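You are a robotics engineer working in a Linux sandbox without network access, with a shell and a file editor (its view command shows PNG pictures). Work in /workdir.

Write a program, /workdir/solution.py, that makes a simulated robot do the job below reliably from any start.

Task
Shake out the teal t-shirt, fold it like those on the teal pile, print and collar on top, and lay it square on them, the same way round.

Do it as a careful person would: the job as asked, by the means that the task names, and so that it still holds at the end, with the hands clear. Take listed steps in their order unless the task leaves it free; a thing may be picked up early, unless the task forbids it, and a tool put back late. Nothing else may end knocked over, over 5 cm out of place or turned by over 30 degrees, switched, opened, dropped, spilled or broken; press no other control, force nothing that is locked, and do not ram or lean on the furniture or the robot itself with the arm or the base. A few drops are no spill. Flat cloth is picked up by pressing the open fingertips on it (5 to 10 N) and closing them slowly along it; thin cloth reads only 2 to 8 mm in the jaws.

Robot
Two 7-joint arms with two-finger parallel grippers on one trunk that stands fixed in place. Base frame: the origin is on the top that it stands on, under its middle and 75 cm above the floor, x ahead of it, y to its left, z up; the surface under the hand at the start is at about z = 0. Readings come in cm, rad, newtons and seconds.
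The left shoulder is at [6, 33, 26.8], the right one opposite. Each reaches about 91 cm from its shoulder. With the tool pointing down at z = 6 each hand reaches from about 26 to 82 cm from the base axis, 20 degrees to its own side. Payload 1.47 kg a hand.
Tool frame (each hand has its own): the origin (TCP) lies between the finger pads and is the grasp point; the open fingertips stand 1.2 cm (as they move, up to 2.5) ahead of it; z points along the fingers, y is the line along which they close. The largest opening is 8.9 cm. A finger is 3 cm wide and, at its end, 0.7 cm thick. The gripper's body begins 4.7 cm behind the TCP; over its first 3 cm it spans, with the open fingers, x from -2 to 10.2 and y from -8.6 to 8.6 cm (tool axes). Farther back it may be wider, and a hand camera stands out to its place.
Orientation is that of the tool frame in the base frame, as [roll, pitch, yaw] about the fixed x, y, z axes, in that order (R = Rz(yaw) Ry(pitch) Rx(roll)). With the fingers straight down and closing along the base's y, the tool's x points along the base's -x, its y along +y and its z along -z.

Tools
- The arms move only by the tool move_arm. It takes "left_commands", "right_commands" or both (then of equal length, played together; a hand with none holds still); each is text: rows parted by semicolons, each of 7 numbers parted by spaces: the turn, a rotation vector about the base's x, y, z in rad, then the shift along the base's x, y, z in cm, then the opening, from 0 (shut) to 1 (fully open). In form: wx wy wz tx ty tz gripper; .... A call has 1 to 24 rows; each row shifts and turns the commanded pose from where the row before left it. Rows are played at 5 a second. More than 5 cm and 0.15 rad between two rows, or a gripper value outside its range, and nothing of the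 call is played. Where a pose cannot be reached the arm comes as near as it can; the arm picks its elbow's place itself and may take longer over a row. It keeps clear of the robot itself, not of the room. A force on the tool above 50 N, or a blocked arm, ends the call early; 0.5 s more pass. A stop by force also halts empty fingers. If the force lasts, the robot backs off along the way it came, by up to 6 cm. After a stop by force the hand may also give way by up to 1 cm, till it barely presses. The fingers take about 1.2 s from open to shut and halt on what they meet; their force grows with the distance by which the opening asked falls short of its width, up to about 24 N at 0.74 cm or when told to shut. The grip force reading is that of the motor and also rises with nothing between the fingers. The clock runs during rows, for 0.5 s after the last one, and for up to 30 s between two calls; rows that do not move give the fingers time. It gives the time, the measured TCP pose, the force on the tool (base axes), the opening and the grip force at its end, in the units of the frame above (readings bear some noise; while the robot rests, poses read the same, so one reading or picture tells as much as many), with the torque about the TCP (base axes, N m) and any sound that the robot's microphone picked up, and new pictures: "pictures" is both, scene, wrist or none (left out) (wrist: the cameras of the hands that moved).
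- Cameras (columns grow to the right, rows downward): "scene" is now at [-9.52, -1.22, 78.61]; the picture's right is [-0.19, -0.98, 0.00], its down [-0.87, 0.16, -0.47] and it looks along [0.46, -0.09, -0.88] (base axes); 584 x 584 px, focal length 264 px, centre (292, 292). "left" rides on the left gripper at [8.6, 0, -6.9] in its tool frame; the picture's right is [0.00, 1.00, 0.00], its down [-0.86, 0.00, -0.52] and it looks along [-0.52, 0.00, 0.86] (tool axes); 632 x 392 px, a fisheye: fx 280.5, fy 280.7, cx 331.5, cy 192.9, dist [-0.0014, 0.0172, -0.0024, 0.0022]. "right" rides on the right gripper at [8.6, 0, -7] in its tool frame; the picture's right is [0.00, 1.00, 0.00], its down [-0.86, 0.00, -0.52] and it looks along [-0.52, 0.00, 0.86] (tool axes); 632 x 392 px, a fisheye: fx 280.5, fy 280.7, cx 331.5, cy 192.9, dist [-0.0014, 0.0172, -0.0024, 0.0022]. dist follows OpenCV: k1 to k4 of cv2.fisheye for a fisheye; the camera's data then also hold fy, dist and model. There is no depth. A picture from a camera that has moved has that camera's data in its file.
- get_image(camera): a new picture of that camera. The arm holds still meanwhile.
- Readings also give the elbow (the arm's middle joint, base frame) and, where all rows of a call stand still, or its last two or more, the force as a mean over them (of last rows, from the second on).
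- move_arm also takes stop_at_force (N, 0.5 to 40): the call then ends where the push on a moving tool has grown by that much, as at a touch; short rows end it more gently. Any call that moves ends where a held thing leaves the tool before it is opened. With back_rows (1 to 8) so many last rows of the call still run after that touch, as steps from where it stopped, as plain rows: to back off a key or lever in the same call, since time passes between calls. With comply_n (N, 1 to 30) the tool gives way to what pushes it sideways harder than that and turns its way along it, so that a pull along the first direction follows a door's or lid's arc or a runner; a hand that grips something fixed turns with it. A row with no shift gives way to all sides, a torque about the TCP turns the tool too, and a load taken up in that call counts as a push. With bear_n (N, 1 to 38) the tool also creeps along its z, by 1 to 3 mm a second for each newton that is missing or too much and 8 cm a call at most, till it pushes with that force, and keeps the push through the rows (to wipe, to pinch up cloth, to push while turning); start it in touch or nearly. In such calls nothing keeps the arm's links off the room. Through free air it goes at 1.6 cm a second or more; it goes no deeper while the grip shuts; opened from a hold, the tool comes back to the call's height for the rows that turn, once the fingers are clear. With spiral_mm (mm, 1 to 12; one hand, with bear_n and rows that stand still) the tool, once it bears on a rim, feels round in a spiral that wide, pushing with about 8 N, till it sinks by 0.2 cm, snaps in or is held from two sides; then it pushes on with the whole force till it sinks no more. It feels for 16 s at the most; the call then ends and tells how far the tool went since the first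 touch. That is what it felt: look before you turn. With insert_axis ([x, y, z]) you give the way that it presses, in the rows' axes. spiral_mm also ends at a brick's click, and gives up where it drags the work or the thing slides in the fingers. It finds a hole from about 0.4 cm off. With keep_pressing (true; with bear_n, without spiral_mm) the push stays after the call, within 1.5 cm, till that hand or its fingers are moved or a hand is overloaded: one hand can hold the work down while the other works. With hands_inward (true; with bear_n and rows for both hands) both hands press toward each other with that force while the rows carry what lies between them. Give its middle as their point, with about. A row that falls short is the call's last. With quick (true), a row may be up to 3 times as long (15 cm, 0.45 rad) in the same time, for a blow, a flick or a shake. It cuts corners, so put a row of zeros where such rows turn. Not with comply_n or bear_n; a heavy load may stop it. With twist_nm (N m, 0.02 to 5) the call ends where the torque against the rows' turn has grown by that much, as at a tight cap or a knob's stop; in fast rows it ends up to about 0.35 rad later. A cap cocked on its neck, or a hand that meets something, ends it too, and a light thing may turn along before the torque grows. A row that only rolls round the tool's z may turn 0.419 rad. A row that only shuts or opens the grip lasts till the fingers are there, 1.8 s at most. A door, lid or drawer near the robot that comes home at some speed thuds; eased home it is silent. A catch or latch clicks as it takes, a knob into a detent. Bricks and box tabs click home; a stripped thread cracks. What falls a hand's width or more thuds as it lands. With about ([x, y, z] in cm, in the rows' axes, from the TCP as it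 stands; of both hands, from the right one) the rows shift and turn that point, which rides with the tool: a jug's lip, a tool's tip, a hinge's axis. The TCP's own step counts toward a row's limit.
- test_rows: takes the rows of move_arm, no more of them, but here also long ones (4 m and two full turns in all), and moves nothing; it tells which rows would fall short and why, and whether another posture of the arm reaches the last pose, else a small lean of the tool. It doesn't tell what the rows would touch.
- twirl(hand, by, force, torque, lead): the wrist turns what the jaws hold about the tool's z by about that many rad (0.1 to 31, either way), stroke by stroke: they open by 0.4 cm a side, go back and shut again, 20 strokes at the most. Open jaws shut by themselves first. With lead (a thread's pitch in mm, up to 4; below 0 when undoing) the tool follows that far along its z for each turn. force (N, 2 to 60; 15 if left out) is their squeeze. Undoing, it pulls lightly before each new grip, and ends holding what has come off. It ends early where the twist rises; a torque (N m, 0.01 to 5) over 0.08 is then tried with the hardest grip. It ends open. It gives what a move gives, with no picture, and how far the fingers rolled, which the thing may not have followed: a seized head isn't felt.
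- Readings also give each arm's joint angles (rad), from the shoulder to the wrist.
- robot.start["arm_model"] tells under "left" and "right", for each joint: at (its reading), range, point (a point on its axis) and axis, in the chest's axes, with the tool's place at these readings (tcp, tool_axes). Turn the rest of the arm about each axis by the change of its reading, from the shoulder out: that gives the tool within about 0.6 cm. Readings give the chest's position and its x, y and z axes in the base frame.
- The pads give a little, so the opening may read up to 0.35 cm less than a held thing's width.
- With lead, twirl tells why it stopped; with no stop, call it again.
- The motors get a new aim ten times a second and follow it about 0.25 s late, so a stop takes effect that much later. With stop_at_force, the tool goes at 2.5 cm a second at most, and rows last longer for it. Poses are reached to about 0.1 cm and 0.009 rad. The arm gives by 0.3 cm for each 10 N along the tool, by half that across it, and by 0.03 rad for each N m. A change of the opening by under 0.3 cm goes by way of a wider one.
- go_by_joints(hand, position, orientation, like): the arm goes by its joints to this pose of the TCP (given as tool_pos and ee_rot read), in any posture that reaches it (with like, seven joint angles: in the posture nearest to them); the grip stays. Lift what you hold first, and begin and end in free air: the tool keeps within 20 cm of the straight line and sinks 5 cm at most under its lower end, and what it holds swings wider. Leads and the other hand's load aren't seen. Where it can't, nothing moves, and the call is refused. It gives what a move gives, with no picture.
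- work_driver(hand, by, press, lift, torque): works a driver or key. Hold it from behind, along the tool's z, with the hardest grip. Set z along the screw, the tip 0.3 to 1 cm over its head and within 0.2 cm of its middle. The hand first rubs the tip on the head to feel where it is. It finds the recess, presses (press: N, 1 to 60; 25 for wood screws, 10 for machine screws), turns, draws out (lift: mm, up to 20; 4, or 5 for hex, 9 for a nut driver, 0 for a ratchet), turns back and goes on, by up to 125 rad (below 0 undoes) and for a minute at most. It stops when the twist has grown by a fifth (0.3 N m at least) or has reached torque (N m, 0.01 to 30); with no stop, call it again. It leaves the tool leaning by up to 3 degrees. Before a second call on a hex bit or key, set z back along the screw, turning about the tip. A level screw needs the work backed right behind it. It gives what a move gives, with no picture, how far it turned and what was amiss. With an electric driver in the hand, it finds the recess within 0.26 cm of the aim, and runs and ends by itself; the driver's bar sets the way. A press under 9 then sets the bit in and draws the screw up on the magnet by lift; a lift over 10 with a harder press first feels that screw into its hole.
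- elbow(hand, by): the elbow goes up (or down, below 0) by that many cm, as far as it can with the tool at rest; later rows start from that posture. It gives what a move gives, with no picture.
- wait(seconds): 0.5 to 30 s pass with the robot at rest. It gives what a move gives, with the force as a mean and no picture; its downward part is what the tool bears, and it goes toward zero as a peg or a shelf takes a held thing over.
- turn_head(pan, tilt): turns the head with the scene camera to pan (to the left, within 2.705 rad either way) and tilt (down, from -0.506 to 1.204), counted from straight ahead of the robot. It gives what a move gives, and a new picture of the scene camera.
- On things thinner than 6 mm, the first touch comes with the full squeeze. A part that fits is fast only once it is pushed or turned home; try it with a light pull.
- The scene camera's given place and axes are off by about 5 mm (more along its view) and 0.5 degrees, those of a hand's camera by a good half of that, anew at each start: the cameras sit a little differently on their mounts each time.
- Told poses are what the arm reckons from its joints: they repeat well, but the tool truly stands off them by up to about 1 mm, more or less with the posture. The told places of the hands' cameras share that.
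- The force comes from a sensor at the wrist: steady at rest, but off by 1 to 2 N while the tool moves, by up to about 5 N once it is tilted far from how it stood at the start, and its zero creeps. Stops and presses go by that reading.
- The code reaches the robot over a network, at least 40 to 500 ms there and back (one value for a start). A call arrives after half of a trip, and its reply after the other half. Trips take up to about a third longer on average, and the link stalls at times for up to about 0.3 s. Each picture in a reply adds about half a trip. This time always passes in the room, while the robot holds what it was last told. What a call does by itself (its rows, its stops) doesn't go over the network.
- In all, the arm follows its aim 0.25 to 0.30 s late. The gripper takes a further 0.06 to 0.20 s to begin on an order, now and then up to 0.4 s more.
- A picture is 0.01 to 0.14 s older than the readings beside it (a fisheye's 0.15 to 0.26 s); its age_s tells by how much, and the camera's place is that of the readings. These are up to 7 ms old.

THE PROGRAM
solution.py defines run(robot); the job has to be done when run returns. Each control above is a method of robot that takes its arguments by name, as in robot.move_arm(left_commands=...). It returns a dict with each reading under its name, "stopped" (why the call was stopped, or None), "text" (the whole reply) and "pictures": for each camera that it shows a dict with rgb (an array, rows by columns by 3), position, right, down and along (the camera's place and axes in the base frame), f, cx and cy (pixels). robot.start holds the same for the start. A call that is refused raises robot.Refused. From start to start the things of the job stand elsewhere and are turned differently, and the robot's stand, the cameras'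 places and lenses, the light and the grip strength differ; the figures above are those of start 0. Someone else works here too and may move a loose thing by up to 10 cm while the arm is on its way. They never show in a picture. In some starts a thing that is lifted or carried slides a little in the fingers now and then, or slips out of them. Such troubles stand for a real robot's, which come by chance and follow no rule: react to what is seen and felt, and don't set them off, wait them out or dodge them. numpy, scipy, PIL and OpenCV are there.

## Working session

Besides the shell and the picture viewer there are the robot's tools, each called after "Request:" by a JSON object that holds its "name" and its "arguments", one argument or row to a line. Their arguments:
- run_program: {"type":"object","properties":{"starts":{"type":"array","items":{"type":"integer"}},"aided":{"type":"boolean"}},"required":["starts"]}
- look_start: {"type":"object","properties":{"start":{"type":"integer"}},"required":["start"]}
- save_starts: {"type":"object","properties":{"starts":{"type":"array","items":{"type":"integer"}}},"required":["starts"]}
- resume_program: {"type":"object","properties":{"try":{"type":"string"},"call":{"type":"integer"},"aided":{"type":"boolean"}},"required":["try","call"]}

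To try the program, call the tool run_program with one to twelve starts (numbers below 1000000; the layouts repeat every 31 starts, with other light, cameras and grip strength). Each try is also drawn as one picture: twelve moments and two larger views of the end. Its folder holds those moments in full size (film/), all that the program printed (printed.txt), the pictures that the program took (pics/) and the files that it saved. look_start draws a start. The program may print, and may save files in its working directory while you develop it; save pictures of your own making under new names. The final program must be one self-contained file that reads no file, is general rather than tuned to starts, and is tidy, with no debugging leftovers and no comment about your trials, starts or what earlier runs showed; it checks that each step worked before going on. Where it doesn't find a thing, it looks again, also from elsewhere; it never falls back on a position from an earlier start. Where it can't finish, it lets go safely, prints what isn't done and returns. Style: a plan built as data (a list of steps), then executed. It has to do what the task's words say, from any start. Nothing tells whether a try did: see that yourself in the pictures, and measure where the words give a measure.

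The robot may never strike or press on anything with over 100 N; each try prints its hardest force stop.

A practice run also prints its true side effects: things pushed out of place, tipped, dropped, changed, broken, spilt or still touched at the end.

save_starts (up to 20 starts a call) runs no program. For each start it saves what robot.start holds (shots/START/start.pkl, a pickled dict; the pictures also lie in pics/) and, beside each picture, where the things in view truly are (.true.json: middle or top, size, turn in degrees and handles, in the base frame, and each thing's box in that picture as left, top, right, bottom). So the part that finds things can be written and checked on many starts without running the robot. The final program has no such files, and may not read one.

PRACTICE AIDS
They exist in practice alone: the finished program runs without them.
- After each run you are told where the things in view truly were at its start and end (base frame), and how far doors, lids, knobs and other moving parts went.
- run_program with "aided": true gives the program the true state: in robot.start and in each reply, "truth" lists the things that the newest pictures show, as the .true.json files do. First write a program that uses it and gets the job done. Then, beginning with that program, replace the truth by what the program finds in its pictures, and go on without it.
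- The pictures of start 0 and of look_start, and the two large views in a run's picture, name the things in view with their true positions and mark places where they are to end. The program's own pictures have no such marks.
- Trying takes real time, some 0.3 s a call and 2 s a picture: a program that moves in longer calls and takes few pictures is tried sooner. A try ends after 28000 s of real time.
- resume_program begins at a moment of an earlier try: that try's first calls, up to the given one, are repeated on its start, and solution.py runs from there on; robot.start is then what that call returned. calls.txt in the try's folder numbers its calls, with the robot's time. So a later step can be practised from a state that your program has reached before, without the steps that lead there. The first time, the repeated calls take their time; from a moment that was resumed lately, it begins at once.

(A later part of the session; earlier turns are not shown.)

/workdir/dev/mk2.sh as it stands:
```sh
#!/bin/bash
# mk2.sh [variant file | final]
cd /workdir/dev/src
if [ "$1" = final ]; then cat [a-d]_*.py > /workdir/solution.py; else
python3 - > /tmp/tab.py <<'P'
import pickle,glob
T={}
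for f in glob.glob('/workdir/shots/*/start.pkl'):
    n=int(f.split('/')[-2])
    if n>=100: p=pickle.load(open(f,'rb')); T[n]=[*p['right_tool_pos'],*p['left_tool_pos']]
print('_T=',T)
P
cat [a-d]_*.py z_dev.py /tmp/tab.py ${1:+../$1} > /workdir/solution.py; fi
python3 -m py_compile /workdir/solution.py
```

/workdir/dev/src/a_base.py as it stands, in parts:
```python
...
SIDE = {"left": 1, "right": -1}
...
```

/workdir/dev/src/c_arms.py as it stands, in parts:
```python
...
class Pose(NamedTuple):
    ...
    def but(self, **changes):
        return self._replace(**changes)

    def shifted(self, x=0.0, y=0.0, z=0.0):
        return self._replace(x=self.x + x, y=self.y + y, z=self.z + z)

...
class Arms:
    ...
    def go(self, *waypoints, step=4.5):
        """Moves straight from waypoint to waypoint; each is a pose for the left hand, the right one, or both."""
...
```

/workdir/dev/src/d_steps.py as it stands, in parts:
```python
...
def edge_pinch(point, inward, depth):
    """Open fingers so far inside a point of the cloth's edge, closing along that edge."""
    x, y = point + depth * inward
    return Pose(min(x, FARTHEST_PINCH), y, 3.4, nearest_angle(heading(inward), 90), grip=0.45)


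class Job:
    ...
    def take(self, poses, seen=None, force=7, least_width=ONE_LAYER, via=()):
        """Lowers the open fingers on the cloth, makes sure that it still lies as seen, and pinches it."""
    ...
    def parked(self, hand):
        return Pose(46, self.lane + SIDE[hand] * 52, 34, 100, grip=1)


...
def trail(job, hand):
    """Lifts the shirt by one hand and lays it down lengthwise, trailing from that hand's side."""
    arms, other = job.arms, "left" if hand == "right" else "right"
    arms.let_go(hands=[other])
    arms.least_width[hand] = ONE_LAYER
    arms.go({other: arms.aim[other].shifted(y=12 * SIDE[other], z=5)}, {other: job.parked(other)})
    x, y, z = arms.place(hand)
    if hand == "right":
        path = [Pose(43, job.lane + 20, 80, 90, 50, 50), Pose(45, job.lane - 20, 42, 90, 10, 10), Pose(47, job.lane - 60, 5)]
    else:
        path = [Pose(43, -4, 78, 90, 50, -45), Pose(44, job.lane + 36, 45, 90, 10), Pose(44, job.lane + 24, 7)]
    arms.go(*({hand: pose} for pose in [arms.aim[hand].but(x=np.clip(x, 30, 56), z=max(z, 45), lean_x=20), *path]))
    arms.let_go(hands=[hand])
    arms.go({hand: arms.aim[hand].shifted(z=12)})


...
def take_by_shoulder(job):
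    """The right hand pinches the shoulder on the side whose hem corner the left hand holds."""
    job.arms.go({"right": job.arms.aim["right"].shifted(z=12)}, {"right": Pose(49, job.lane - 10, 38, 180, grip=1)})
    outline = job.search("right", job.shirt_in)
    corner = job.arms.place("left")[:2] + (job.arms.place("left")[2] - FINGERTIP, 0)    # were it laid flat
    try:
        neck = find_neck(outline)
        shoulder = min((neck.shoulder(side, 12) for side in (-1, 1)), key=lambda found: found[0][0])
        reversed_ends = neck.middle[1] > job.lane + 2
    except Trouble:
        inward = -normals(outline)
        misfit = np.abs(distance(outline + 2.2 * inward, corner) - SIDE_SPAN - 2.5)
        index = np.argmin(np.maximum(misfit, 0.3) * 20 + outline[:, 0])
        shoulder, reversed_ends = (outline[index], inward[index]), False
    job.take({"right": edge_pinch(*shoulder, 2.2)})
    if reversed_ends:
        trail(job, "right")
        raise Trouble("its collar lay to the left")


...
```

```bash
cd /workdir/dev; cat src/a_base.py src/c_arms.py
```

```text
"""Shake out the teal t-shirt, fold it and lay it on the teal pile.

The shirt is never turned over. It is shaken out by one side and spread print up, then lifted by its
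far fold line and laid down to and fro, which folds both sides under. The strip is lifted across its
middle, which halves it, and is laid on the pile collar first. Lengths are in cm, angles in degrees.
"""
import math
from contextlib import suppress
from typing import Callable, NamedTuple

import cv2
import numpy as np
from scipy.ndimage import gaussian_filter1d
from scipy.spatial.transform import Rotation

HANDS = ("left", "right")
SIDE = {"left": 1, "right": -1}
SHOULDERS = {"left": np.array([6.0, 33.0]), "right": np.array([6.0, -33.0])}
TABLE_EDGE = 60


class Trouble(Exception):
    """A step did not work; the message tells what was seen or felt."""


# ---------------------------------------------------------------- plane geometry

def unit(v):
    return np.asarray(v, float) / np.linalg.norm(v)


def perp(v):
    return np.array([-v[1], v[0]])


def heading(v):
    return math.degrees(math.atan2(v[1], v[0]))


def way(angle):
    return np.array([math.cos(math.radians(angle)), math.sin(math.radians(angle))])


def nearest_angle(angle, to, period=180):
    return to + (angle - to + period / 2) % period - period / 2


def distance(a, b):
    return np.linalg.norm(np.subtract(a, b), axis=-1)


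def fit_line(points):
    """A point and the direction of the line through most of the points."""
    for _ in range(4):
        middle = points.mean(0)
        along = np.linalg.svd(points - middle, full_matrices=False)[2][0]
        miss = np.abs((points - middle) @ perp(along))
        points = points[miss <= max(0.25, 2 * np.median(miss))]
    return points.mean(0), along


# ---------------------------------------------------------------- pictures

MAP_FRONT, MAP_LEFT, MAP_SCALE = 66, 66, 6
MAP_SHAPE = (66 * MAP_SCALE, 156 * MAP_SCALE)
SPACING = 0.25      # between the points of an outline
CLOTH_Z = 0.4       # height at which the edge of cloth on the table is seen
TEAL = 0.06         # least excess of green over red in the cloth's colour


def to_table(cells):
    return np.array([MAP_FRONT, MAP_LEFT]) - (np.asarray(cells, float)[..., ::-1] + 0.5) / MAP_SCALE


def to_cells(points):
    return ((np.array([MAP_FRONT, MAP_LEFT]) - points) * MAP_SCALE - 0.5)[..., ::-1]


def project(picture, points):
    offset = points - np.asarray(picture["position"])
    x, y, z = (offset @ np.asarray(picture[axis]) for axis in ("right", "down", "along"))
    if picture.get("model") == "fisheye":
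        radius = np.hypot(x, y) + 1e-9
        angle = np.arctan2(radius, z)
        scale = angle * np.polyval([*picture["dist"][::-1], 1], angle ** 2) / radius
    else:
        scale = 1 / np.maximum(z, 1e-3)
    return (picture["cx"] + picture["f"] * x * scale,
            picture["cy"] + picture.get("fy", picture["f"]) * y * scale)


def top_view(picture, z):
    """The picture redrawn as a map of the level plane at height z."""
    cells = np.indices(MAP_SHAPE)[::-1].transpose(1, 2, 0)
    columns, rows = project(picture, np.dstack([to_table(cells), np.full(MAP_SHAPE, z)]))
    view = cv2.remap(picture["rgb"], columns.astype(np.float32), rows.astype(np.float32), cv2.INTER_CUBIC)
    return cv2.GaussianBlur(view.astype(np.float32), (0, 0), 0.8)


def excess(view, more, less):
    return (view[..., more] - view[..., less]) / (view[..., more] + view[..., less] + 12)


def square(size):
    return np.ones((round(size * MAP_SCALE) | 1,) * 2, np.uint8)


def filled(polygon):
    return cv2.fillPoly(np.zeros(MAP_SHAPE, np.uint8), [np.round(to_cells(polygon)).astype(np.int32)], 1)


def teal_mask(view):
    return cv2.morphologyEx((excess(view, 1, 0) > TEAL).astype(np.uint8), cv2.MORPH_OPEN, square(0.5))


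def outlines(mask, least_area=150):
    """Evenly spaced, anticlockwise outlines of the mask's patches, the largest first."""
    found = []
    contours = cv2.findContours(mask, cv2.RETR_EXTERNAL, cv2.CHAIN_APPROX_NONE)[0]
    for contour in sorted(contours, key=cv2.contourArea, reverse=True):
        if cv2.contourArea(contour) < least_area * MAP_SCALE ** 2:
            break
        points = gaussian_filter1d(to_table(contour[:, 0]), 1.2, axis=0, mode="wrap")
        if cv2.contourArea(points.astype(np.float32), oriented=True) < 0:
            points = points[::-1]
        points = np.vstack([points, points[:1]])
        run_length = np.r_[0, np.cumsum(distance(points[1:], points[:-1]))]
        even = np.arange(0, run_length[-1], SPACING)
        found.append(np.stack([np.interp(even, run_length, points[:, k]) for k in (0, 1)], 1))
    return found


def normals(outline):
    along = np.roll(outline, -6, 0) - np.roll(outline, 6, 0)
    return np.stack([along[:, 1], -along[:, 0]], 1) / (np.linalg.norm(along, axis=1, keepdims=True) + 1e-9)


def sharp_turns(outline, span, least):
    """Indices where the outline, seen over span points to each side, has a peak of convex turning."""
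    before, after = outline - np.roll(outline, span, 0), np.roll(outline, -span, 0) - outline
    turn = np.degrees(np.arctan2(before[:, 0] * after[:, 1] - before[:, 1] * after[:, 0], (before * after).sum(1)))
    peak = np.max([np.roll(turn, k) for k in range(2 - span, span - 1)], 0)
    return np.flatnonzero((turn > least) & (turn == peak))


def print_points(view, outline):
    """Points of the yellow print inside the outline; none if it does not show."""
    hull = cv2.convexHull(outline.astype(np.float32))[:, 0]
    inside = cv2.erode(filled(hull), square(3)) > 0
    cloth = np.median(view[inside & (excess(view, 1, 0) > TEAL)], axis=0)
    yellow = inside & (view[..., 0] > 1.6 * cloth[0]) & (view[..., 1] > cloth[1]) & (excess(view, 1, 2) > 0.2)
    count, labels, sizes, _ = cv2.connectedComponentsWithStats(cv2.dilate(yellow.astype(np.uint8), square(1.1)))
    if count < 2 or sizes[1:, cv2.CC_STAT_AREA].max() < 25 * MAP_SCALE ** 2:
        return np.zeros((0, 2))
    return to_table(np.argwhere(yellow & (labels == 1 + np.argmax(sizes[1:, cv2.CC_STAT_AREA])))[:, ::-1])


# ---------------------------------------------------------------- the arms

FINGERS_DOWN = Rotation.from_matrix([[-1, 0, 0], [0, 1, 0], [0, 0, -1]])
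FINGERTIP = 2.5                     # how far the shut fingertips stand ahead of the TCP
ONE_LAYER, TWO_LAYERS = 0.12, 0.52  # least openings that the jaws read on a pinch of so much cloth


class Pose(NamedTuple):
    """An aim for a hand: its TCP, its yaw, how far the fingers lean toward x and y, and the opening."""
    x: float
    y: float
    z: float
    yaw: float = 90.0
    lean_x: float = 0.0
    lean_y: float = 0.0
    grip: float = 0.0

    @property
    def place(self):
        return np.array(self[:3])

    @property
    def turn(self):
        lean = Rotation.from_rotvec(np.radians([self.lean_y, -self.lean_x, 0]))
        return lean * Rotation.from_euler("z", self.yaw, degrees=True) * FINGERS_DOWN

    def but(self, **changes):
        return self._replace(**changes)

    def shifted(self, x=0.0, y=0.0, z=0.0):
        return self._replace(x=self.x + x, y=self.y + y, z=self.z + z)

    def by_fingertips(self):
        """The aim that puts the fingertips where this one puts the TCP."""
        return self.shifted(*self.turn.apply([0, 0, -FINGERTIP]))


class Arms:
    def __init__(self, robot):
        self.robot, self.reading, self.aim = robot, robot.start, {}
        self.least_width = {}   # for each hand that holds cloth
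        for hand in HANDS:
            self.aim[hand] = Pose(*self.place(hand), grip=1.0)

    def place(self, hand):
        return np.array(self.reading[hand + "_tool_pos"], float)

    def turn(self, hand):
        return Rotation.from_euler("xyz", self.reading[hand + "_ee_rot"])

    def look(self, camera):
        return self.robot.get_image(camera=camera)["pictures"][camera]

    def holds(self, hand):
        return hand in self.least_width and self.reading[hand + "_width"] >= ONE_LAYER

    def check_hold(self):
        for hand, least in self.least_width.items():
            if self.reading[hand + "_width"] < least:
                raise Trouble(f"the {hand} hand " + ("holds too little cloth" if self.holds(hand) else "is empty"))

    def rows(self, hand, path):
        """The rows that lead from where the hand is along the path."""
        places = [self.place(hand), *(pose.place for pose in path)]
        turns = [self.turn(hand), *(pose.turn for pose in path)]
        return [np.r_[(turns[k + 1] * turns[k].inv()).as_rotvec(), places[k + 1] - places[k], pose.grip]
                for k, pose in enumerate(path)]

    def send(self, paths, **options):
        rows = {hand: self.rows(hand, path) for hand, path in paths.items()}
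        limit = 3 if options.get("quick") else 1
        parts = math.ceil(max(max(np.linalg.norm(r[0][:3]) / 0.147, np.linalg.norm(r[0][3:6]) / 4.9) / limit
                              for r in rows.values()) + 1e-9)
        for hand, (first, *rest) in rows.items():
            steps = [np.r_[first[:6] / parts, first[6]]] * parts + rest
            options[hand + "_commands"] = "; ".join(" ".join(f"{v:.4f}" for v in row) for row in steps)
        self.reading = self.robot.move_arm(**options)
        for hand, path in paths.items():
            self.aim[hand] = min(path, key=lambda pose: distance(pose.place, self.place(hand))) \
                if self.reading["stopped"] else path[-1]

    def play(self, paths, **options):
        """Follows equally long paths, and goes on once after a stop that left no load on the hands."""
        resumed = False
        while count := len(next(iter(paths.values()))):
            size = math.ceil(count / math.ceil(count / 22))
            self.send({hand: path[:size] for hand, path in paths.items()}, **options)
            self.check_hold()
            if stop := self.reading["stopped"]:
                if resumed or "blocked" in stop or any(np.linalg.norm(self.reading[h + "_force"]) > 12 for h in paths):
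                    raise Trouble(stop)
                resumed, size = True, min(path.index(self.aim[hand]) for hand, path in paths.items())
            else:
                for hand in paths:
                    if distance(self.place(hand), self.aim[hand].place) > 3:
                        raise Trouble(f"the {hand} hand fell short of its aim")
            paths = {hand: path[size:] for hand, path in paths.items()}

    def go(self, *waypoints, step=4.5):
        """Moves straight from waypoint to waypoint; each is a pose for the left hand, the right one, or both."""
        hands = [hand for hand in HANDS if any(hand in waypoint for waypoint in waypoints)]
        now, paths = {hand: np.array(self.aim[hand]) for hand in hands}, {hand: [] for hand in hands}
        for waypoint in waypoints:
            goal = {hand: np.array(waypoint.get(hand, now[hand])) for hand in hands}
            count = max(1, *(math.ceil(max(distance(goal[h][:3], now[h][:3]) / step,
                                           distance(goal[h][3:6], now[h][3:6]) / 7.2)) for h in hands))
            for hand in hands:
                paths[hand] += [Pose(*row) for row in np.linspace(now[hand], goal[hand], count + 1)[1:]]
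            now = goal
        self.play(paths)

    def swing(self, poses):
        """Goes by the joints, elbow up and with the wrist wound so that the later turns stay in its range."""
        waiting = list(poses)
        for _ in range(2 * len(poses)):
            hand = waiting.pop(0)
            pose, side = poses[hand], -SIDE[hand]
            bearing = heading(pose.place[:2] - SHOULDERS[hand])
            like = [side * math.radians(bearing), -0.3, 0, 2.1, 0, 1.3, side * math.radians(bearing - pose.yaw + 180)]
            try:
                self.reading = self.robot.go_by_joints(hand=hand, position=pose.place.tolist(), like=like,
                                                       orientation=pose.turn.as_euler("xyz").tolist())
                self.aim[hand] = pose.but(grip=self.aim[hand].grip)
            except self.robot.Refused:
                waiting.append(hand)
            if not waiting:
                return
        raise Trouble(f"the {waiting[0]} hand cannot get above the shirt")

    def keep_elbows_up(self):
        """Raises an elbow that has sagged backward or outward, where the room is."""
        for hand in HANDS:
            x, y, z = self.reading[hand + "_elbow"]
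            if z < 55 and (x < -3 or abs(y) > 50):
                try:
                    self.reading = self.robot.elbow(hand=hand, by=min(56.5 - z, 12))
                except self.robot.Refused:
                    pass

    def pinch(self, hands, force, least_width):
        """Presses the open fingertips on the cloth and shuts them along it."""
        self.send({hand: [self.aim[hand]] * 3 + [self.aim[hand].but(grip=0.0)] for hand in hands}, bear_n=force)
        for hand in hands:
            self.aim[hand] = Pose(*self.place(hand), *self.aim[hand][3:6])
            self.least_width[hand] = least_width
        self.check_hold()

    def let_go(self, grip=0.45, hands=HANDS):
        for hand in hands:
            self.least_width.pop(hand, None)
        self.go({hand: self.aim[hand].but(grip=max(grip, self.aim[hand].grip)) for hand in hands})
```

```bash
cd /workdir/dev; cat src/b_find.py; cat src/z_dev.py; cat fake3.py
```

```text
# ---------------------------------------------------------------- the pile

FOLDED_WIDTH, FOLDED_LENGTH, PILE_TOP = 26.6, 34.4, 3.9


class Pile(NamedTuple):
    fold: np.ndarray    # middle of the edge opposite the collar
    along: np.ndarray   # direction from the collar to that edge

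    @property
    def middle(self):
        return self.fold - self.along * FOLDED_LENGTH / 2

    def corners(self, margin=0.0):
        along, across = self.along * (FOLDED_LENGTH / 2 + margin), perp(self.along) * (FOLDED_WIDTH / 2 + margin)
        return self.middle + np.array([along + across, across - along, -along - across, along - across])

    def hides(self, picture):
        """The part of the table's map that the pile covers in this picture."""
        camera, corners = np.asarray(picture["position"]), self.corners(2.0)
        top = camera[:2] + (corners - camera[:2]) * camera[2] / (camera[2] - PILE_TOP)
        return filled(cv2.convexHull(np.vstack([corners, top]).astype(np.float32))[:, 0])


def spot_pile(picture):
    """Where the pile roughly is: a teal rectangle of a folded shirt's size with the print on it."""
    view = top_view(picture, PILE_TOP)
    teal = cv2.morphologyEx(teal_mask(view), cv2.MORPH_CLOSE, square(2.5)).astype(np.float32)
    yellow = teal * (excess(view, 0, 2) > 0.2)

    def mean(layer, width, length):
        return cv2.blur(layer, (round(width * MAP_SCALE), round(length * MAP_SCALE)), borderType=cv2.BORDER_CONSTANT)

    inside, with_rim = mean(teal, FOLDED_WIDTH, FOLDED_LENGTH), mean(teal, FOLDED_WIDTH + 8, FOLDED_LENGTH + 8)
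    score = 2 * inside - 1.4 * with_rim + mean(yellow, 20, 24)
    cell = np.unravel_index(np.argmax(score), MAP_SHAPE)
    if inside[cell] < 0.6:
        raise Trouble("no teal pile in view")
    return Pile(to_table(cell[::-1]) + (FOLDED_LENGTH / 2, 0), np.array([1.0, 0.0]))


def measure_pile(picture):
    """The pile's exact place and turn, from a picture taken above it."""
    rough = spot_pile(picture)
    edge = np.vstack(outlines(teal_mask(top_view(picture, PILE_TOP)) & filled(rough.corners(5.0)), 50))
    facing, (s, t) = normals(edge), (edge - rough.fold).T
    front = edge[(facing[:, 0] > 0.9) & (np.abs(s) < 4) & (np.abs(t) < FOLDED_WIDTH / 2 - 2)]
    if len(front) * SPACING < 12:
        raise Trouble("the pile's folded edge does not show")
    point, across = fit_line(front)
    directions, middles = [-perp(across * np.sign(across[1]))], []
    for side in (-1, 1):
        flank = edge[(side * facing[:, 1] > 0.9) & (np.abs(s + 14) < 11) & (np.abs(side * t - FOLDED_WIDTH / 2) < 4)]
        if len(flank) * SPACING > 10:
            on_flank, along = fit_line(flank)
            directions.append(along * np.sign(along[0]))
            middles.append(on_flank - side * perp(directions[-1]) * FOLDED_WIDTH / 2)
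    if not middles:
        raise Trouble("the pile's sides do not show")
    middle, along = np.mean(middles, 0), unit(np.sum(directions, 0))
    return Pile(middle + along * ((point - middle) @ along), along)


# ---------------------------------------------------------------- the shirt

NECK_WIDTH, NECK_DIP, SEAM_SLOPE, SHIRT_LENGTH = 14.8, 1.7, 22, 68


class Neck(NamedTuple):
    outline: np.ndarray
    tips: dict          # index of a collar tip in the outline, by the way (-1, 1) in which its seam runs on

    @property
    def middle(self):
        return self.outline[list(self.tips.values())].mean(0)

    def shoulder(self, side, along):
        """The point so far along a shoulder seam, and the direction that leads into the cloth."""
        def seam(length):
            return self.outline[(self.tips[side] + side * round(length / SPACING)) % len(self.outline)]
        return seam(along), side * perp(unit(seam(along + 1) - seam(max(along - 5, 1))))


def shirt_outline(picture, pile):
    found = outlines(teal_mask(top_view(picture, CLOTH_Z)) & (1 - pile.hides(picture)), 80)
    if not found:
        raise Trouble("no teal t-shirt in view")
    return found[0]


def find_neck(outline):
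    """The shallow hollow between two tips from which the shoulder seams slope away."""
    count, tips, found = len(outline), sharp_turns(outline, 8, 22), []
    for first, second in ((i, j) for i in tips for j in tips if 11 <= (j - i) % count * SPACING <= 19.5):
        hollow = outline[(first + np.arange((second - first) % count + 1)) % count] - outline[first]
        width, across = np.linalg.norm(hollow[-1]), unit(hollow[-1])
        wanted = NECK_DIP * (1 - np.abs(2 * hollow @ across / width - 1) ** 2.5)
        misfit = ((width - NECK_WIDTH) / 1.5) ** 2 + np.mean((hollow @ perp(across) - wanted) ** 2) / 0.25
        for tip, side in ((first, -1), (second, 1)):
            seam = outline[(tip + side * np.arange(4, 28)) % count] - outline[tip]
            slope = np.degrees(np.arctan2(seam @ perp(across), side * seam @ across))
            misfit += min(np.mean((slope - SEAM_SLOPE) ** 2) / 15 ** 2, 4)
        found.append((misfit, first, second))
    if not found or min(found)[0] > 10:
        raise Trouble("the collar does not show")
    return Neck(outline, {-1: min(found)[1], 1: min(found)[2]})


def square_corners(outline):
    """Right-angled corners with straight sides, each with the direction that leads into the cloth."""
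    found = []
    for index in sharp_turns(outline, 10, 45):
        sides, bend = [], 0
        for side in (-1, 1):
            points = outline[(index + side * np.arange(4, 28)) % len(outline)]
            middle, along = fit_line(points)
            sides.append(along * np.sign(along @ (middle - outline[index])))
            bend = max(bend, np.abs((points - middle) @ perp(along)).max())
        if abs(sides[0] @ sides[1]) < 0.3 and bend < 0.6:
            found.append((outline[index], unit(sides[0] + sides[1])))
    return found


def find_hem(outline, neck):
    """A point of the straight edge far to the left of the collar, and its direction away from the robot."""
    edge = outline[(normals(outline)[:, 1] > 0.9) & (outline[:, 1] > neck.middle[1] + SHIRT_LENGTH - 10)]
    if len(edge) * SPACING < 20:
        raise Trouble("the hem does not lie straight")
    point, across = fit_line(edge)
    return point, across * np.sign(across[0])


def find_hem_corner(outline, neck):
    """The hem's far corner, or where the hem leaves the table, and the direction that leads into the cloth."""
    corners = [corner for corner in square_corners(outline) if distance(corner[0], neck.middle) > 40]
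    if outline[outline[:, 1] > neck.middle[1] + SHIRT_LENGTH - 10, 0].max(initial=0) > TABLE_EDGE - 1:
        point, across = find_hem(outline, neck)
        corners.append((point + across * (TABLE_EDGE - point[0]) / across[0], -unit(across + perp(across))))
    if not corners:
        raise Trouble("no corner of the hem shows")
    return max(corners, key=lambda corner: corner[0].sum())


def find_end(outline, side):
    """The cloth's outermost point to the left (1) or right (-1), and the direction that leads into the cloth."""
    index = np.argmax(side * outline[:, 1])
    around = np.take(normals(outline), index + np.arange(-16, 17), axis=0, mode="wrap")
    return outline[index], -unit(around.sum(0))


def still_there(picture, outline, spot):
    """Whether the stretch of the outline near the spot is the edge of flat or raised cloth in this picture, too."""
    near = np.argsort(distance(outline, spot))[:round(16 / SPACING)]
    cells = [np.round(to_cells(outline[near] + side * 1.3 * normals(outline)[near])).astype(int) for side in (-1, 1)]
    for z in (CLOTH_Z, 1.5, 2.6):
        view = top_view(picture, z)
        inner, outer = (view[tuple(np.clip(c[:, ::-1], 0, np.subtract(MAP_SHAPE, 1)).T)] for c in cells)
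        cloth_outside = excess(outer, 1, 0) > TEAL
        table_inside = (excess(inner, 1, 0) < TEAL / 2) & (inner.sum(1) > 0.6 * np.percentile(outer.sum(1), 80))
        if np.mean(cloth_outside | table_inside) < 0.35:
            return True
    return False


class Strip(NamedTuple):
    """The shirt with both sides folded under."""
    outline: np.ndarray
    collar: np.ndarray      # between the collar's tips
    along: np.ndarray       # from the collar to the hem
    length: float

    def edges(self, station):
        """The points of the far and of the near edge so far below the collar."""
        s, t = (self.outline - self.collar) @ self.along, (self.outline - self.collar) @ perp(self.along)
        level, base = t[np.abs(s - station) < 1.5], self.collar + self.along * station
        if not (level < 0).any() or not (level > 0).any():
            raise Trouble("the shirt is not one straight strip")
        return tuple(base + perp(self.along) * np.median(level[side * level > 0]) for side in (-1, 1))


def find_strip(outline):
    middle, along = outline.mean(0), np.linalg.svd(outline - outline.mean(0), full_matrices=False)[2][0]
    along = along * np.sign(along[1])
    for _ in range(2):
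        s, t = (outline - middle) @ along, (outline - middle) @ perp(along)
        stations = np.arange(s.min() + 8, s.max() - 4, 2.0)
        centres = [(level.min() + level.max()) / 2 for level in (t[np.abs(s - station) < 1] for station in stations)]
        slope, offset = np.polyfit(stations, centres, 1)
        middle, along = middle + perp(along) * offset, unit(along + perp(along) * slope)
    s, t = (outline - middle) @ along, (outline - middle) @ perp(along)
    collar = np.mean([outline[side * t > 3][np.argmin(s[side * t > 3])] for side in (-1, 1)], 0)
    hem = np.median(s[s > s.max() - 3])
    return Strip(outline, collar, along, hem - (collar - middle) @ along)




# ================= development wrapper =================
import time as _time, sys as _sys, traceback as _tb, json as _json
_print=print; _LOG=open('log.txt','w')
def print(*a,**k): _print(*a,file=_LOG,flush=True)
np.set_printoptions(precision=1, suppress=True, linewidth=200)
class _Enough(Exception): pass
class _Proxy:
    def __init__(s,r): s._r=r; s.start=r.start; s.Refused=r.Refused; s.t0=_time.time(); s.n=0; s.t=0; s.hook=None
    def __getattr__(s,name):
        f=getattr(s._r,name)
        def call(**kw):
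            fr=_sys._getframe(); names=[]
            while fr: names.append(fr.f_code.co_name); fr=fr.f_back
            tag=next((n for n in names if n in _STEPS),'?')
            if s.hook: s.hook(tag,name,kw)
            try: L=f(**kw)
            except s.Refused as e: print('REFUSED',tag,name,e); raise
            s.n+=1; s.t=L.get('time_s',0)
            if name=='get_image': print(f'#{s.n} {tag} look',kw['camera']); return L
            print(f"#{s.n} [{L['time_s']:.1f}/{_time.time()-s.t0:.0f}] {tag} {name if name!='move_arm' else 'pinch' if 'bear_n' in kw else ''}:",*[f"{h[0]}{np.array(L[h+'_tool_pos'])} w{L[h+'_width']:.2f} F{np.array(L[h+'_force'])} e{np.round(L[h+'_elbow']).astype(int)} q7 {L[h+'_joint angles'][6]:.1f}" for h in HANDS],'STOP '+str(L['stopped']) if L.get('stopped') else '')
            for t in L.get('truth') or []:
                if t['name']=='teal t-shirt': print('   truth',_json.dumps({k:v for k,v in t.items() if k not in('name','box')}))
            return L
        return call
_STEPS={st.do.__name__ for st in PLAN+UNTANGLE}|{'back_off'}
_run=run
def _variant(S,proxy): pass
def run(robot):
    S=min(_T,key=lambda s:sum(abs(a-b) for a,b in zip(_T[s],[*robot.start['right_tool_pos'],*robot.start['left_tool_pos']])))
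    p=_Proxy(robot); print('layout',S); _variant(S,p)
    try: _run(p)
    except _Enough: print('enough')
    except Exception: print(_tb.format_exc()); raise
_mp=measure_pile
def measure_pile(pic): r=_mp(pic); print('pile',np.round(r.fold,2).tolist(),round(heading(r.along),2)); return r
_fs=find_strip
def find_strip(o):
    r=_fs(o); print('strip collar',r.collar,'dir %.1f L %.1f'%(heading(r.along),r.length),*['%d:%.1f/%.1f'%(s,*[(e-r.collar)@perp(r.along) for e in r.edges(s)]) for s in (8,20,35,50,63)]); return r
_st=still_there
def still_there(picture,outline,spot):
    r=_st(picture,outline,spot)
    if not r: print('still_there False')
    return r
_fn=find_neck
def find_neck(o):
    r=_fn(o); print('neck',r.middle); return r
def _swap(name,new):
    for steps in (PLAN,UNTANGLE):
        for k,st in enumerate(steps):
            steps[k]=st._replace(do=new if st.do.__name__==name else st.do,again_from=tuple(new if f.__name__==name else f for f in st.again_from))
def _wrap(name,before=None,after=None):
    old=next(st.do for st in PLAN+UNTANGLE if st.do.__name__==name)
    def new(job):
        if before: before(job)
        old(job)
        if after: after(job)
    new.__name__=name; _swap(name,new)
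"""dry run: pictures of run 013, synthetic outlines in the recovery"""
import sys,glob; sys.path.insert(0,'/workdir/dev')
from fake import *; from vw import load
n=int(sys.argv[1]); src=int(sys.argv[2]) if len(sys.argv)>2 else 0
class F2(Fake):
    def __init__(s):
        super().__init__(n); s.P={c:[load(f) for f in sorted(glob.glob(f'/workdir/runs/013_start{src}/pics/*_{c}.png'))] for c in('left','right','scene')}
    def reply(s):
        r=super().reply()
        for h in s.q: r[h+'_width']=max(s.w[h],.7)
        return r
    def get_image(s,camera):
        fr=sys._getframe(); names=[]
        while fr: names.append(fr.f_code.co_name); fr=fr.f_back
        k={'take_by_side':1,'take_by_fold_line':3,'take_by_half_line':5,'inspect':7}
        k=next((k[x] for x in names if x in k),1)+('take' in names); s.names=names
        r=s.reply(); r['pictures']={camera:s.P[camera][min(k,len(s.P[camera])-1)]}; return r
    def elbow(s,hand,by): return s.reply()
G={}; exec(compile(open('/workdir/solution.py').read(),'solution.py','exec'),G)
F=F2(); so=G['shirt_outline']; cnt=[0]
def shirt_outline(p,pile):
    lane=pile.middle[1]-50.8
    if 'take_by_shoulder' in F.names: P=[(60,lane+25),(28,lane+12),(33,lane-8),(45,lane-33),(58,lane-33)]
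    elif 'draw_out' in F.names or 'take_by_ends' in F.names:
        cnt[0]+='end_pinch' not in F.names
        P=[[(44,lane+24),(34,lane),(44,-8),(52,lane)],[(45,lane-12),(37,lane-25),(47,lane-62),(54,lane-25)],[(44,lane+15),(36,lane-10),(47,lane-62),(55,lane-10)]][min(cnt[0]-1,2)]
    else: return so(p,pile)
    return G['outlines'](G['filled'](np.array(P,float)),10)[0]
G['shirt_outline']=shirt_outline
G['run'](F)
```

```bash
cd /workdir/dev; cat fake.py; cd /tmp; python3 /workdir/dev/fake3.py 116 4 2>&1 | tail -30; cut -c1-230 log.txt | tail -40
```

```text
"""dry run: kinematics only, pictures replayed from a given list"""
import sys,pickle,numpy as np
sys.path.insert(0,'/workdir/dev')
from kin import *
class Fake:
    class Refused(Exception): pass
    def __init__(s,start=0,pics=None):
        s.start=pickle.load(open(f'/workdir/shots/{start}/start.pkl','rb')); s.t=0; s.pics=pics
        s.q={h:np.array(s.start[h+'_joint angles']) for h in('left','right')}; s.w={h:8.87 for h in s.q}
    def reply(s):
        r={'time_s':s.t,'stopped':None,'text':'','pictures':s.pics or s.start['pictures']}
        for h in s.q:
            x,R,Pn,A=fk(h,s.q[h]); r[h+'_tool_pos']=x; r[h+'_ee_rot']=Rot.from_matrix(R).as_euler('xyz'); r[h+'_width']=max(s.w[h],.43); r[h+'_force']=np.zeros(3); r[h+'_joint angles']=s.q[h]; r[h+'_elbow']=Pn[3]
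        return r
    def move_arm(s,pictures=None,quick=False,**kw):
        for h in s.q:
            if h+'_commands' not in kw: continue
            x,R=fk(h,s.q[h])[:2]; rows=[[float(v) for v in r.split()] for r in kw[h+'_commands'].split(';')]; assert len(rows)<=24
            worst=0;q7=0;q4=0;q6=[9,-9]
            for r in rows:
                k=3 if quick else 1
                assert np.linalg.norm(r[:3])<=.15*k and np.linalg.norm(r[3:6])<=5*k and 0<=r[6]<=1,r
                x=x+r[3:6]; R=Rot.from_rotvec(r[:3]).as_matrix()@R; s.w[h]=r[6]*8.87
                s.q[h],e=ikstep(h,s.q[h],x,R,null=lambda q:np.array([0,0,-.3*q[2],0,0,0,0]),it=12); worst=max(worst,e); q7=max(q7,abs(s.q[h][6])); q4=max(q4,s.q[h][3])
            if worst>.3 or q7>2.4 or q4>2.95: print(f'   !! {h} short {worst:.1f} q7 {q7:.2f} q4 {q4:.2f}')
        s.t+=.2*len(rows)+.8
        return s.reply()
    def go_by_joints(s,hand,position,orientation,like):
        s.q[hand],e=ikstep(hand,like,np.array(position),Rot.from_euler('xyz',orientation).as_matrix(),null=lambda q:np.array([0,0,-.3*q[2],0,0,0,0])); s.t+=3; return s.reply()
    def get_image(s,camera): return s.reply()
    def turn_head(s,**k): return s.reply()
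    def wait(s,seconds): s.t+=seconds; return s.reply()
if __name__=='__main__':
    import runpy
    runpy.run_path('/workdir/solution.py')['run'](Fake(int(sys.argv[1]) if len(sys.argv)>1 else 0))
   !! right short 16.9 q7 1.08 q4 1.19
   !! right short 16.9 q7 0.66 q4 0.00
   !! right short 17.0 q7 0.63 q4 0.00
   !! right short 13.5 q7 0.03 q4 0.00
   !! right short 13.5 q7 0.04 q4 0.00
   !! right short 13.5 q7 0.04 q4 0.00
   !! right short 13.5 q7 0.04 q4 0.00
   !! right short 13.5 q7 0.04 q4 0.00
   !! right short 13.5 q7 0.04 q4 0.00
   !! right short 13.5 q7 0.04 q4 0.00
   !! right short 13.5 q7 0.04 q4 0.00
   !! right short 13.5 q7 0.04 q4 0.00
   !! right short 13.5 q7 0.04 q4 0.00
   !! right short 13.5 q7 0.04 q4 0.00
#6 [8.0/0] take_by_side : l[36.9  4.   3.4] w3.99 F[0. 0. 0.] e[14 25 54] q7 -0.9 r[ 47.1 -37.7   3.4] w3.99 F[0. 0. 0.] e[ 17 -34  55] q7 1.4 
#7 take_by_side look left
#8 take_by_side look right
#9 [9.6/0] take_by_side pinch: l[36.9  4.   3.4] w0.70 F[0. 0. 0.] e[14 25 54] q7 -0.9 r[ 47.1 -37.7   3.4] w0.70 F[0. 0. 0.] e[ 17 -34  55] q7 1.4 
#10 [14.0/0] shake_out : l[68. 10. 52.] w0.70 F[0. 0. 0.] e[16 28 55] q7 -1.0 r[ 68.  -47.4  52. ] w0.70 F[0. 0. 0.] e[ 13 -35  56] q7 1.2 
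#11 [16.6/0] shake_out : l[68. 10. 40.] w0.70 F[0. 0. 0.] e[14 29 55] q7 -0.8 r[ 68.  -47.4  40. ] w0.70 F[0. 0. 0.] e[ 12 -35  56] q7 1.1 
#12 [21.0/1] spread : l[21.6 10.   5. ] w0.70 F[0. 0. 0.] e[13 27 55] q7 -1.2 r[ 25.  -47.4   5. ] w0.70 F[0. 0. 0.] e[ 13 -36  55] q7 1.4 
#13 [22.0/1] spread : l[21.6 10.   5. ] w3.99 F[0. 0. 0.] e[13 27 55] q7 -1.2 r[ 25.  -47.4   5. ] w3.99 F[0. 0. 0.] e[ 13 -36  55] q7 1.4 
#14 [23.2/1] spread : l[24.6 10.  11. ] w3.99 F[0. 0. 0.] e[11 29 56] q7 -1.2 r[ 28.  -47.4  11. ] w3.99 F[0. 0. 0.] e[ 11 -35  56] q7 1.3 
#15 [25.4/1] take_by_fold_line : l[44.   7.3 30. ] w3.99 F[0. 0. 0.] e[ 9 31 56] q7 -1.0 r[ 44.  -44.7  37. ] w3.99 F[0. 0. 0.] e[  4 -32  56] q7 1.3 
#16 take_by_fold_line look right
neck [ 37.4 -54.5]
#17 take_by_fold_line look left
#18 [28.0/1] take_by_fold_line : l[57.3  9.   3.4] w3.99 F[0. 0. 0.] e[24 24 48] q7 -1.1 r[ 50.5 -49.9   3.4] w3.99 F[0. 0. 0.] e[ 20 -38  53] q7 1.2 
#19 take_by_fold_line look left
#20 take_by_fold_line look right
#21 [29.6/1] take_by_fold_line pinch: l[57.3  9.   3.4] w0.70 F[0. 0. 0.] e[24 24 48] q7 -1.1 r[ 50.5 -49.9   3.4] w0.70 F[0. 0. 0.] e[ 20 -38  53] q7 1.2 
#22 [33.0/1] ? : l[49.5 11.9 54. ] w0.70 F[0. 0. 0.] e[ 9 31 56] q7 -1.1 r[ 49.5 -49.4  54. ] w0.70 F[0. 0. 0.] e[  7 -34  57] q7 1.2 
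#23 [34.0/1] ? : l[49.5 11.9 54. ] w0.70 F[0. 0. 0.] e[ 9 31 56] q7 -1.1 r[ 49.5 -49.4  54. ] w3.99 F[0. 0. 0.] e[  7 -34  57] q7 1.2 
Could not fold its sides under: induced.
#24 [35.0/1] back_off : l[49.5 11.9 54. ] w0.70 F[0. 0. 0.] e[ 9 31 56] q7 -1.1 r[ 49.5 -49.4  54. ] w3.99 F[0. 0. 0.] e[  7 -34  57] q7 1.2 
#25 [37.6/1] back_off : l[49.5 11.9 54. ] w0.70 F[0. 0. 0.] e[ 9 31 56] q7 -1.1 r[ 41.1 -66.5  18.4] w8.87 F[0. 0. 0.] e[ 27 -54  26] q7 0.7 
#26 [39.6/1] back_off : l[49.5 11.9 54. ] w0.70 F[0. 0. 0.] e[ 9 31 56] q7 -1.1 r[ 41.3 -66.3  18.3] w8.87 F[0. 0. 0.] e[ 28 -53  26] q7 0.6 
#27 [43.8/1] draw_out : l[46.  33.3 34. ] w8.87 F[0. 0. 0.] e[ 3 33 56] q7 -1.4 r[ 47.2 -34.7  26.5] w8.87 F[0. 0. 0.] e[ 36 -34  27] q7 -0.0 
Could not draw it out to its length: the right hand fell short of its aim.
#28 [46.4/1] back_off : l[46.  33.3 34. ] w8.87 F[0. 0. 0.] e[ 3 33 56] q7 -1.4 r[ 47.2 -34.7  26.5] w8.87 F[0. 0. 0.] e[ 36 -34  27] q7 -0.0 
#29 [49.0/1] back_off : l[46.  33.3 34. ] w8.87 F[0. 0. 0.] e[ 3 33 56] q7 -1.4 r[ 47.2 -34.7  26.5] w8.87 F[0. 0. 0.] e[ 36 -34  27] q7 -0.0 
#30 [51.6/1] draw_out : l[46.  33.3 34. ] w8.87 F[0. 0. 0.] e[ 3 33 56] q7 -1.4 r[ 47.2 -34.7  26.5] w8.87 F[0. 0. 0.] e[ 36 -34  27] q7 -0.0 
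Could not draw it out to its length: the right hand fell short of its aim.
#31 [54.2/1] back_off : l[46.  33.3 34. ] w8.87 F[0. 0. 0.] e[ 3 33 56] q7 -1.4 r[ 47.2 -34.7  26.5] w8.87 F[0. 0. 0.] e[ 36 -34  27] q7 -0.0 
#32 [56.8/1] back_off : l[46.  33.3 34. ] w8.87 F[0. 0. 0.] e[ 3 33 56] q7 -1.4 r[ 47.2 -34.7  26.5] w8.87 F[0. 0. 0.] e[ 36 -34  27] q7 -0.0 
#33 [59.4/1] draw_out : l[46.  33.3 34. ] w8.87 F[0. 0. 0.] e[ 3 33 56] q7 -1.4 r[ 47.2 -34.7  26.5] w8.87 F[0. 0. 0.] e[ 36 -34  27] q7 -0.0 
Could not draw it out to its length: the right hand fell short of its aim.
#34 [62.0/1] back_off : l[46.  33.3 34. ] w8.87 F[0. 0. 0.] e[ 3 33 56] q7 -1.4 r[ 47.2 -34.7  26.5] w8.87 F[0. 0. 0.] e[ 36 -34  27] q7 -0.0 
#35 [64.6/1] back_off : l[46.  33.3 34. ] w8.87 F[0. 0. 0.] e[ 3 33 56] q7 -1.4 r[ 47.2 -34.7  26.5] w8.87 F[0. 0. 0.] e[ 36 -34  27] q7 -0.0 
#36 [67.2/2] draw_out : l[46.  33.3 34. ] w8.87 F[0. 0. 0.] e[ 3 33 56] q7 -1.4 r[ 47.2 -34.7  26.5] w8.87 F[0. 0. 0.] e[ 36 -34  27] q7 -0.0 
Could not draw it out to its length: the right hand fell short of its aim.
#37 [69.8/2] back_off : l[46.  33.3 34. ] w8.87 F[0. 0. 0.] e[ 3 33 56] q7 -1.4 r[ 47.2 -34.7  26.5] w8.87 F[0. 0. 0.] e[ 36 -34  27] q7 -0.0 
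#38 [72.4/2] back_off : l[46.  33.3 34. ] w8.87 F[0. 0. 0.] e[ 3 33 56] q7 -1.4 r[ 47.2 -34.7  26.5] w8.87 F[0. 0. 0.] e[ 36 -34  27] q7 -0.0 
Not done: draw it out to its length; take it by both ends; lay it open; take it by a shoulder again; shake it out; spread it; take it by its far fold line; fold its sides under; take it across its middle; fold it in half; lay it o
```

```bash
cd /workdir/dev; python3 - <<'P'
import re
f='src/d_steps.py'; s=open(f).read()
s=s.replace("""    arms.go({other: arms.aim[other].shifted(y=12 * SIDE[other], z=5)}, {other: job.parked(other)})
""","""    free = arms.aim[other]
    arms.go({other: free.but(y=free.y + 10 * SIDE[other], z=min(free.z + 5, 44))}, {other: job.parked(other)})
""")
s=s.replace("""    job.take({"right": edge_pinch(*shoulder, 2.2)})
    if reversed_ends:""","""    pose = edge_pinch(*shoulder, 2.2)
    job.take({"right": pose.but(yaw=max(pose.yaw, 50))})
    if reversed_ends:""")
open(f,'w').write(s)
P
./mk2.sh v2.py; cd /tmp; for p in "116 4" "112 0" "113 1" "114 2" "115 3" "105 0" "109 4"; do echo == $p; python3 /workdir/dev/fake3.py $p 2>&1 | tail -8; grep -vE "^#" log.txt | cut -c1-200 | tail -8; tail -2 log.txt | cut -c1-150; done
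```

```text
== 116 4
   !! right short 0.0 q7 2.62 q4 2.69
   !! right short 0.0 q7 2.62 q4 2.69
   !! right short 0.0 q7 2.76 q4 2.70
   !! right short 0.0 q7 2.43 q4 1.83
   !! right short 0.0 q7 2.53 q4 2.86
   !! right short 0.0 q7 2.53 q4 2.86
layout 116
variant 
neck [ 28.3 -38. ]
neck [ 37.4 -54.5]
Could not fold its sides under: induced.
neck [ 37.4 -54.5]
enough
#87 [165.6/4] take_by_fold_line pinch: l[57.3  9.   3.4] w0.70 F[0. 0. 0.] e[24 24 48] q7 -1.1 r[ 50.5 -49.9   3.4] w0.70 F[0. 0. 0.] e[ 20 -38  53] q
enough
== 112 0
   !! right short 0.0 q7 3.05 q4 2.48
   !! right short 0.0 q7 3.05 q4 2.48
   !! right short 0.0 q7 3.05 q4 2.49
   !! right short 0.0 q7 2.78 q4 1.87
   !! right short 0.0 q7 2.49 q4 1.82
   !! right short 0.0 q7 2.81 q4 2.73
   !! right short 0.0 q7 2.81 q4 2.73
   !! right short 0.0 q7 2.65 q4 2.74
layout 112
variant 
neck [ 25.1 -27.9]
Could not spread it: induced.
neck [ 37.  -44.6]
enough
#76 [153.8/3] take_by_fold_line pinch: l[55.7 18.4  3.4] w0.70 F[0. 0. 0.] e[23 28 51] q7 -1.3 r[ 50.1 -39.6   3.4] w0.70 F[0. 0. 0.] e[ 19 -35  54] q
enough
== 113 1
   !! right short 0.0 q7 3.04 q4 2.51
   !! right short 0.0 q7 3.04 q4 2.51
   !! right short 0.0 q7 3.05 q4 2.52
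   !! right short 0.0 q7 2.73 q4 1.87
   !! right short 0.0 q7 2.47 q4 1.83
   !! right short 0.0 q7 2.77 q4 2.75
   !! right short 0.0 q7 2.78 q4 2.75
   !! right short 0.0 q7 2.61 q4 2.76
layout 113
variant 
neck [ 23.3 -27. ]
Could not spread it: induced.
neck [ 36.8 -45.7]
enough
#76 [151.4/3] take_by_fold_line pinch: l[53.  18.1  3.4] w0.70 F[0. 0. 0.] e[21 28 52] q7 -1.3 r[ 49.9 -40.4   3.4] w0.70 F[0. 0. 0.] e[ 19 -35  54] q
enough
== 114 2
   !! right short 0.0 q7 2.99 q4 2.44
   !! right short 0.0 q7 2.99 q4 2.44
   !! right short 0.0 q7 3.05 q4 2.44
   !! right short 0.0 q7 2.69 q4 1.87
   !! right short 0.0 q7 2.50 q4 1.82
   !! right short 0.0 q7 2.83 q4 2.71
   !! right short 0.0 q7 2.83 q4 2.71
   !! right short 0.0 q7 2.68 q4 2.72
layout 114
variant 
neck [ 29.  -25.6]
neck [ 36.8 -43.6]
Could not fold its sides under: induced.
neck [ 36.8 -43.6]
enough
#87 [168.4/3] take_by_fold_line pinch: l[56.1 19.6  3.4] w0.70 F[0. 0. 0.] e[23 28 51] q7 -1.3 r[ 50.  -38.7   3.4] w0.70 F[0. 0. 0.] e[ 19 -35  54] q
enough
== 115 3
   !! right short 0.0 q7 2.94 q4 2.57
   !! right short 0.0 q7 2.94 q4 2.57
   !! right short 0.0 q7 3.05 q4 2.58
   !! right short 0.0 q7 2.61 q4 1.86
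   !! right short 0.0 q7 2.41 q4 1.82
   !! right short 0.0 q7 2.70 q4 2.80
   !! right short 0.0 q7 2.70 q4 2.80
   !! right short 0.0 q7 2.53 q4 2.79
layout 115
variant 
Could not take the shirt by a shoulder and a hem corner: induced.
neck [ 36.5 -48.8]
enough
#70 [145.6/2] take_by_fold_line pinch: l[55.7 14.9  3.4] w0.70 F[0. 0. 0.] e[23 27 50] q7 -1.2 r[ 49.7 -43.9   3.4] w0.70 F[0. 0. 0.] e[ 19 -36  53] q
enough
== 105 0
   !! right short 0.0 q7 2.75 q4 1.41
   !! right short 0.0 q7 2.74 q4 1.49
layout 105
variant DRAG=0
neck [ 25.1 -27.9]
neck [ 37.  -44.6]
pile [53.83, 41.93] 0.69
strip collar [ 40.7 -46.2] dir 89.4 L 68.4 8:-12.9/13.1 20:-12.8/13.5 35:-13.1/13.9 50:-13.3/13.7 63:-13.3/13.8
The shirt lies folded on the pile.
#51 inspect look left
The shirt lies folded on the pile.
== 109 4
   !! right short 0.0 q7 2.78 q4 1.36
   !! right short 0.0 q7 2.77 q4 1.53
layout 109
variant _INSET=5.0 _WIDTH=24.8
neck [ 28.3 -38. ]
neck [ 37.4 -54.5]
pile [54.28, 32.09] 1.22
strip collar [ 41.6 -55.1] dir 89.9 L 69.1 8:-11.9/13.0 20:-11.6/14.1 35:-11.9/14.5 50:-12.1/14.6 63:-12.5/14.3
The shirt lies folded on the pile.
#49 inspect look left
The shirt lies folded on the pile.
```

```bash
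cd /workdir/dev; sed -i 's/max(pose.yaw, 50)/max(pose.yaw, 70)/' src/d_steps.py; ./mk2.sh v2.py; cd /tmp; python3 /workdir/dev/fake3.py 112 0 2>&1 | tail -8;  grep -E "take_by_shoulder|lay_open" log.txt | cut -c1-200
```

```text
   !! right short 0.0 q7 2.49 q4 1.90
   !! right short 0.0 q7 3.05 q4 2.48
   !! right short 0.0 q7 3.05 q4 2.48
   !! right short 0.0 q7 3.05 q4 2.49
   !! right short 0.0 q7 2.78 q4 1.87
   !! right short 0.0 q7 2.49 q4 1.82
   !! right short 0.0 q7 2.46 q4 2.73
   !! right short 0.0 q7 2.46 q4 2.73
#55 [110.2/1] lay_open : l[68. 28. 52.] w0.70 F[0. 0. 0.] e[11 32 56] q7 -1.4 r[ 68.  -41.1  52. ] w0.70 F[0. 0. 0.] e[ 12 -34  56] q7 1.3 
#56 [112.8/1] lay_open : l[68.  27.9 40. ] w0.70 F[0. 0. 0.] e[11 33 56] q7 -1.4 r[ 68.  -41.1  40. ] w0.70 F[0. 0. 0.] e[ 11 -34  56] q7 1.3 
#57 [116.0/2] lay_open : l[26.  27.9 53. ] w0.70 F[0. 0. 0.] e[ 1 34 56] q7 -1.4 r[ 26.  -41.1  53. ] w0.70 F[0. 0. 0.] e[  2 -32  56] q7 1.2 
#58 [120.6/2] lay_open : l[64.  27.9 14. ] w0.70 F[0. 0. 0.] e[24 31 51] q7 -1.5 r[ 64.  -41.1  14. ] w0.70 F[0. 0. 0.] e[ 24 -36  51] q7 1.4 
#59 [122.0/2] lay_open : l[64.  27.9 14. ] w0.70 F[0. 0. 0.] e[24 31 51] q7 -1.5 r[ 54.  -41.1   6. ] w0.70 F[0. 0. 0.] e[ 20 -35  53] q7 1.4 
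#60 [123.0/2] lay_open : l[64.  27.9 14. ] w0.70 F[0. 0. 0.] e[24 31 51] q7 -1.5 r[ 54.  -41.1   6. ] w3.99 F[0. 0. 0.] e[ 20 -35  53] q7 1.4 
#61 [127.0/2] take_by_shoulder : l[64.  27.9 14. ] w0.70 F[0. 0. 0.] e[24 31 51] q7 -1.5 r[ 49.  -19.1  38. ] w8.87 F[0. 0. 0.] e[  9 -32  56] q7 0.3 
#62 take_by_shoulder look right
#63 [131.4/2] take_by_shoulder : l[64.  27.9 14. ] w0.70 F[0. 0. 0.] e[24 31 51] q7 -1.5 r[ 34.8 -15.7   3.4] w3.99 F[0. 0. 0.] e[ 10 -30  56] q7 2.5 
#64 [133.0/2] take_by_shoulder pinch: l[64.  27.9 14. ] w0.70 F[0. 0. 0.] e[24 31 51] q7 -1.5 r[ 34.8 -15.7   3.4] w0.70 F[0. 0. 0.] e[ 10 -30  56] q7 2.5 
```

```bash
cd /tmp; grep -E "q7 (2\.[5-9]|3)" log.txt | cut -c1-200
```

```text
#25 [45.6/1] draw_out : l[46. 43. 34.] w8.87 F[0. 0. 0.] e[ 5 33 57] q7 -1.6 r[37.1 -6.6  3.4] w3.99 F[0. 0. 0.] e[ 14 -26  55] q7 3.1 
#26 [47.2/1] draw_out pinch: l[46. 43. 34.] w8.87 F[0. 0. 0.] e[ 5 33 57] q7 -1.6 r[37.1 -6.6  3.4] w0.70 F[0. 0. 0.] e[ 14 -26  55] q7 3.1 
#27 [48.2/1] draw_out : l[46. 43. 34.] w8.87 F[0. 0. 0.] e[ 5 33 57] q7 -1.6 r[37.1 -6.6  3.4] w0.70 F[0. 0. 0.] e[ 14 -26  55] q7 3.1 
#28 [50.2/1] draw_out : l[46. 43. 34.] w8.87 F[0. 0. 0.] e[ 5 33 57] q7 -1.6 r[37.1 -6.6  3.4] w0.70 F[0. 0. 0.] e[ 14 -26  55] q7 3.1 
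#29 [54.2/1] draw_out : l[46. 43. 34.] w8.87 F[0. 0. 0.] e[ 5 33 57] q7 -1.6 r[40.3  3.  64.1] w0.70 F[0. 0. 0.] e[  5 -35  56] q7 2.8 
#63 [131.4/2] take_by_shoulder : l[64.  27.9 14. ] w0.70 F[0. 0. 0.] e[24 31 51] q7 -1.5 r[ 34.8 -15.7   3.4] w3.99 F[0. 0. 0.] e[ 10 -30  56] q7 2.5 
#64 [133.0/2] take_by_shoulder pinch: l[64.  27.9 14. ] w0.70 F[0. 0. 0.] e[24 31 51] q7 -1.5 r[ 34.8 -15.7   3.4] w0.70 F[0. 0. 0.] e[ 10 -30  56] q7 2.5 
```

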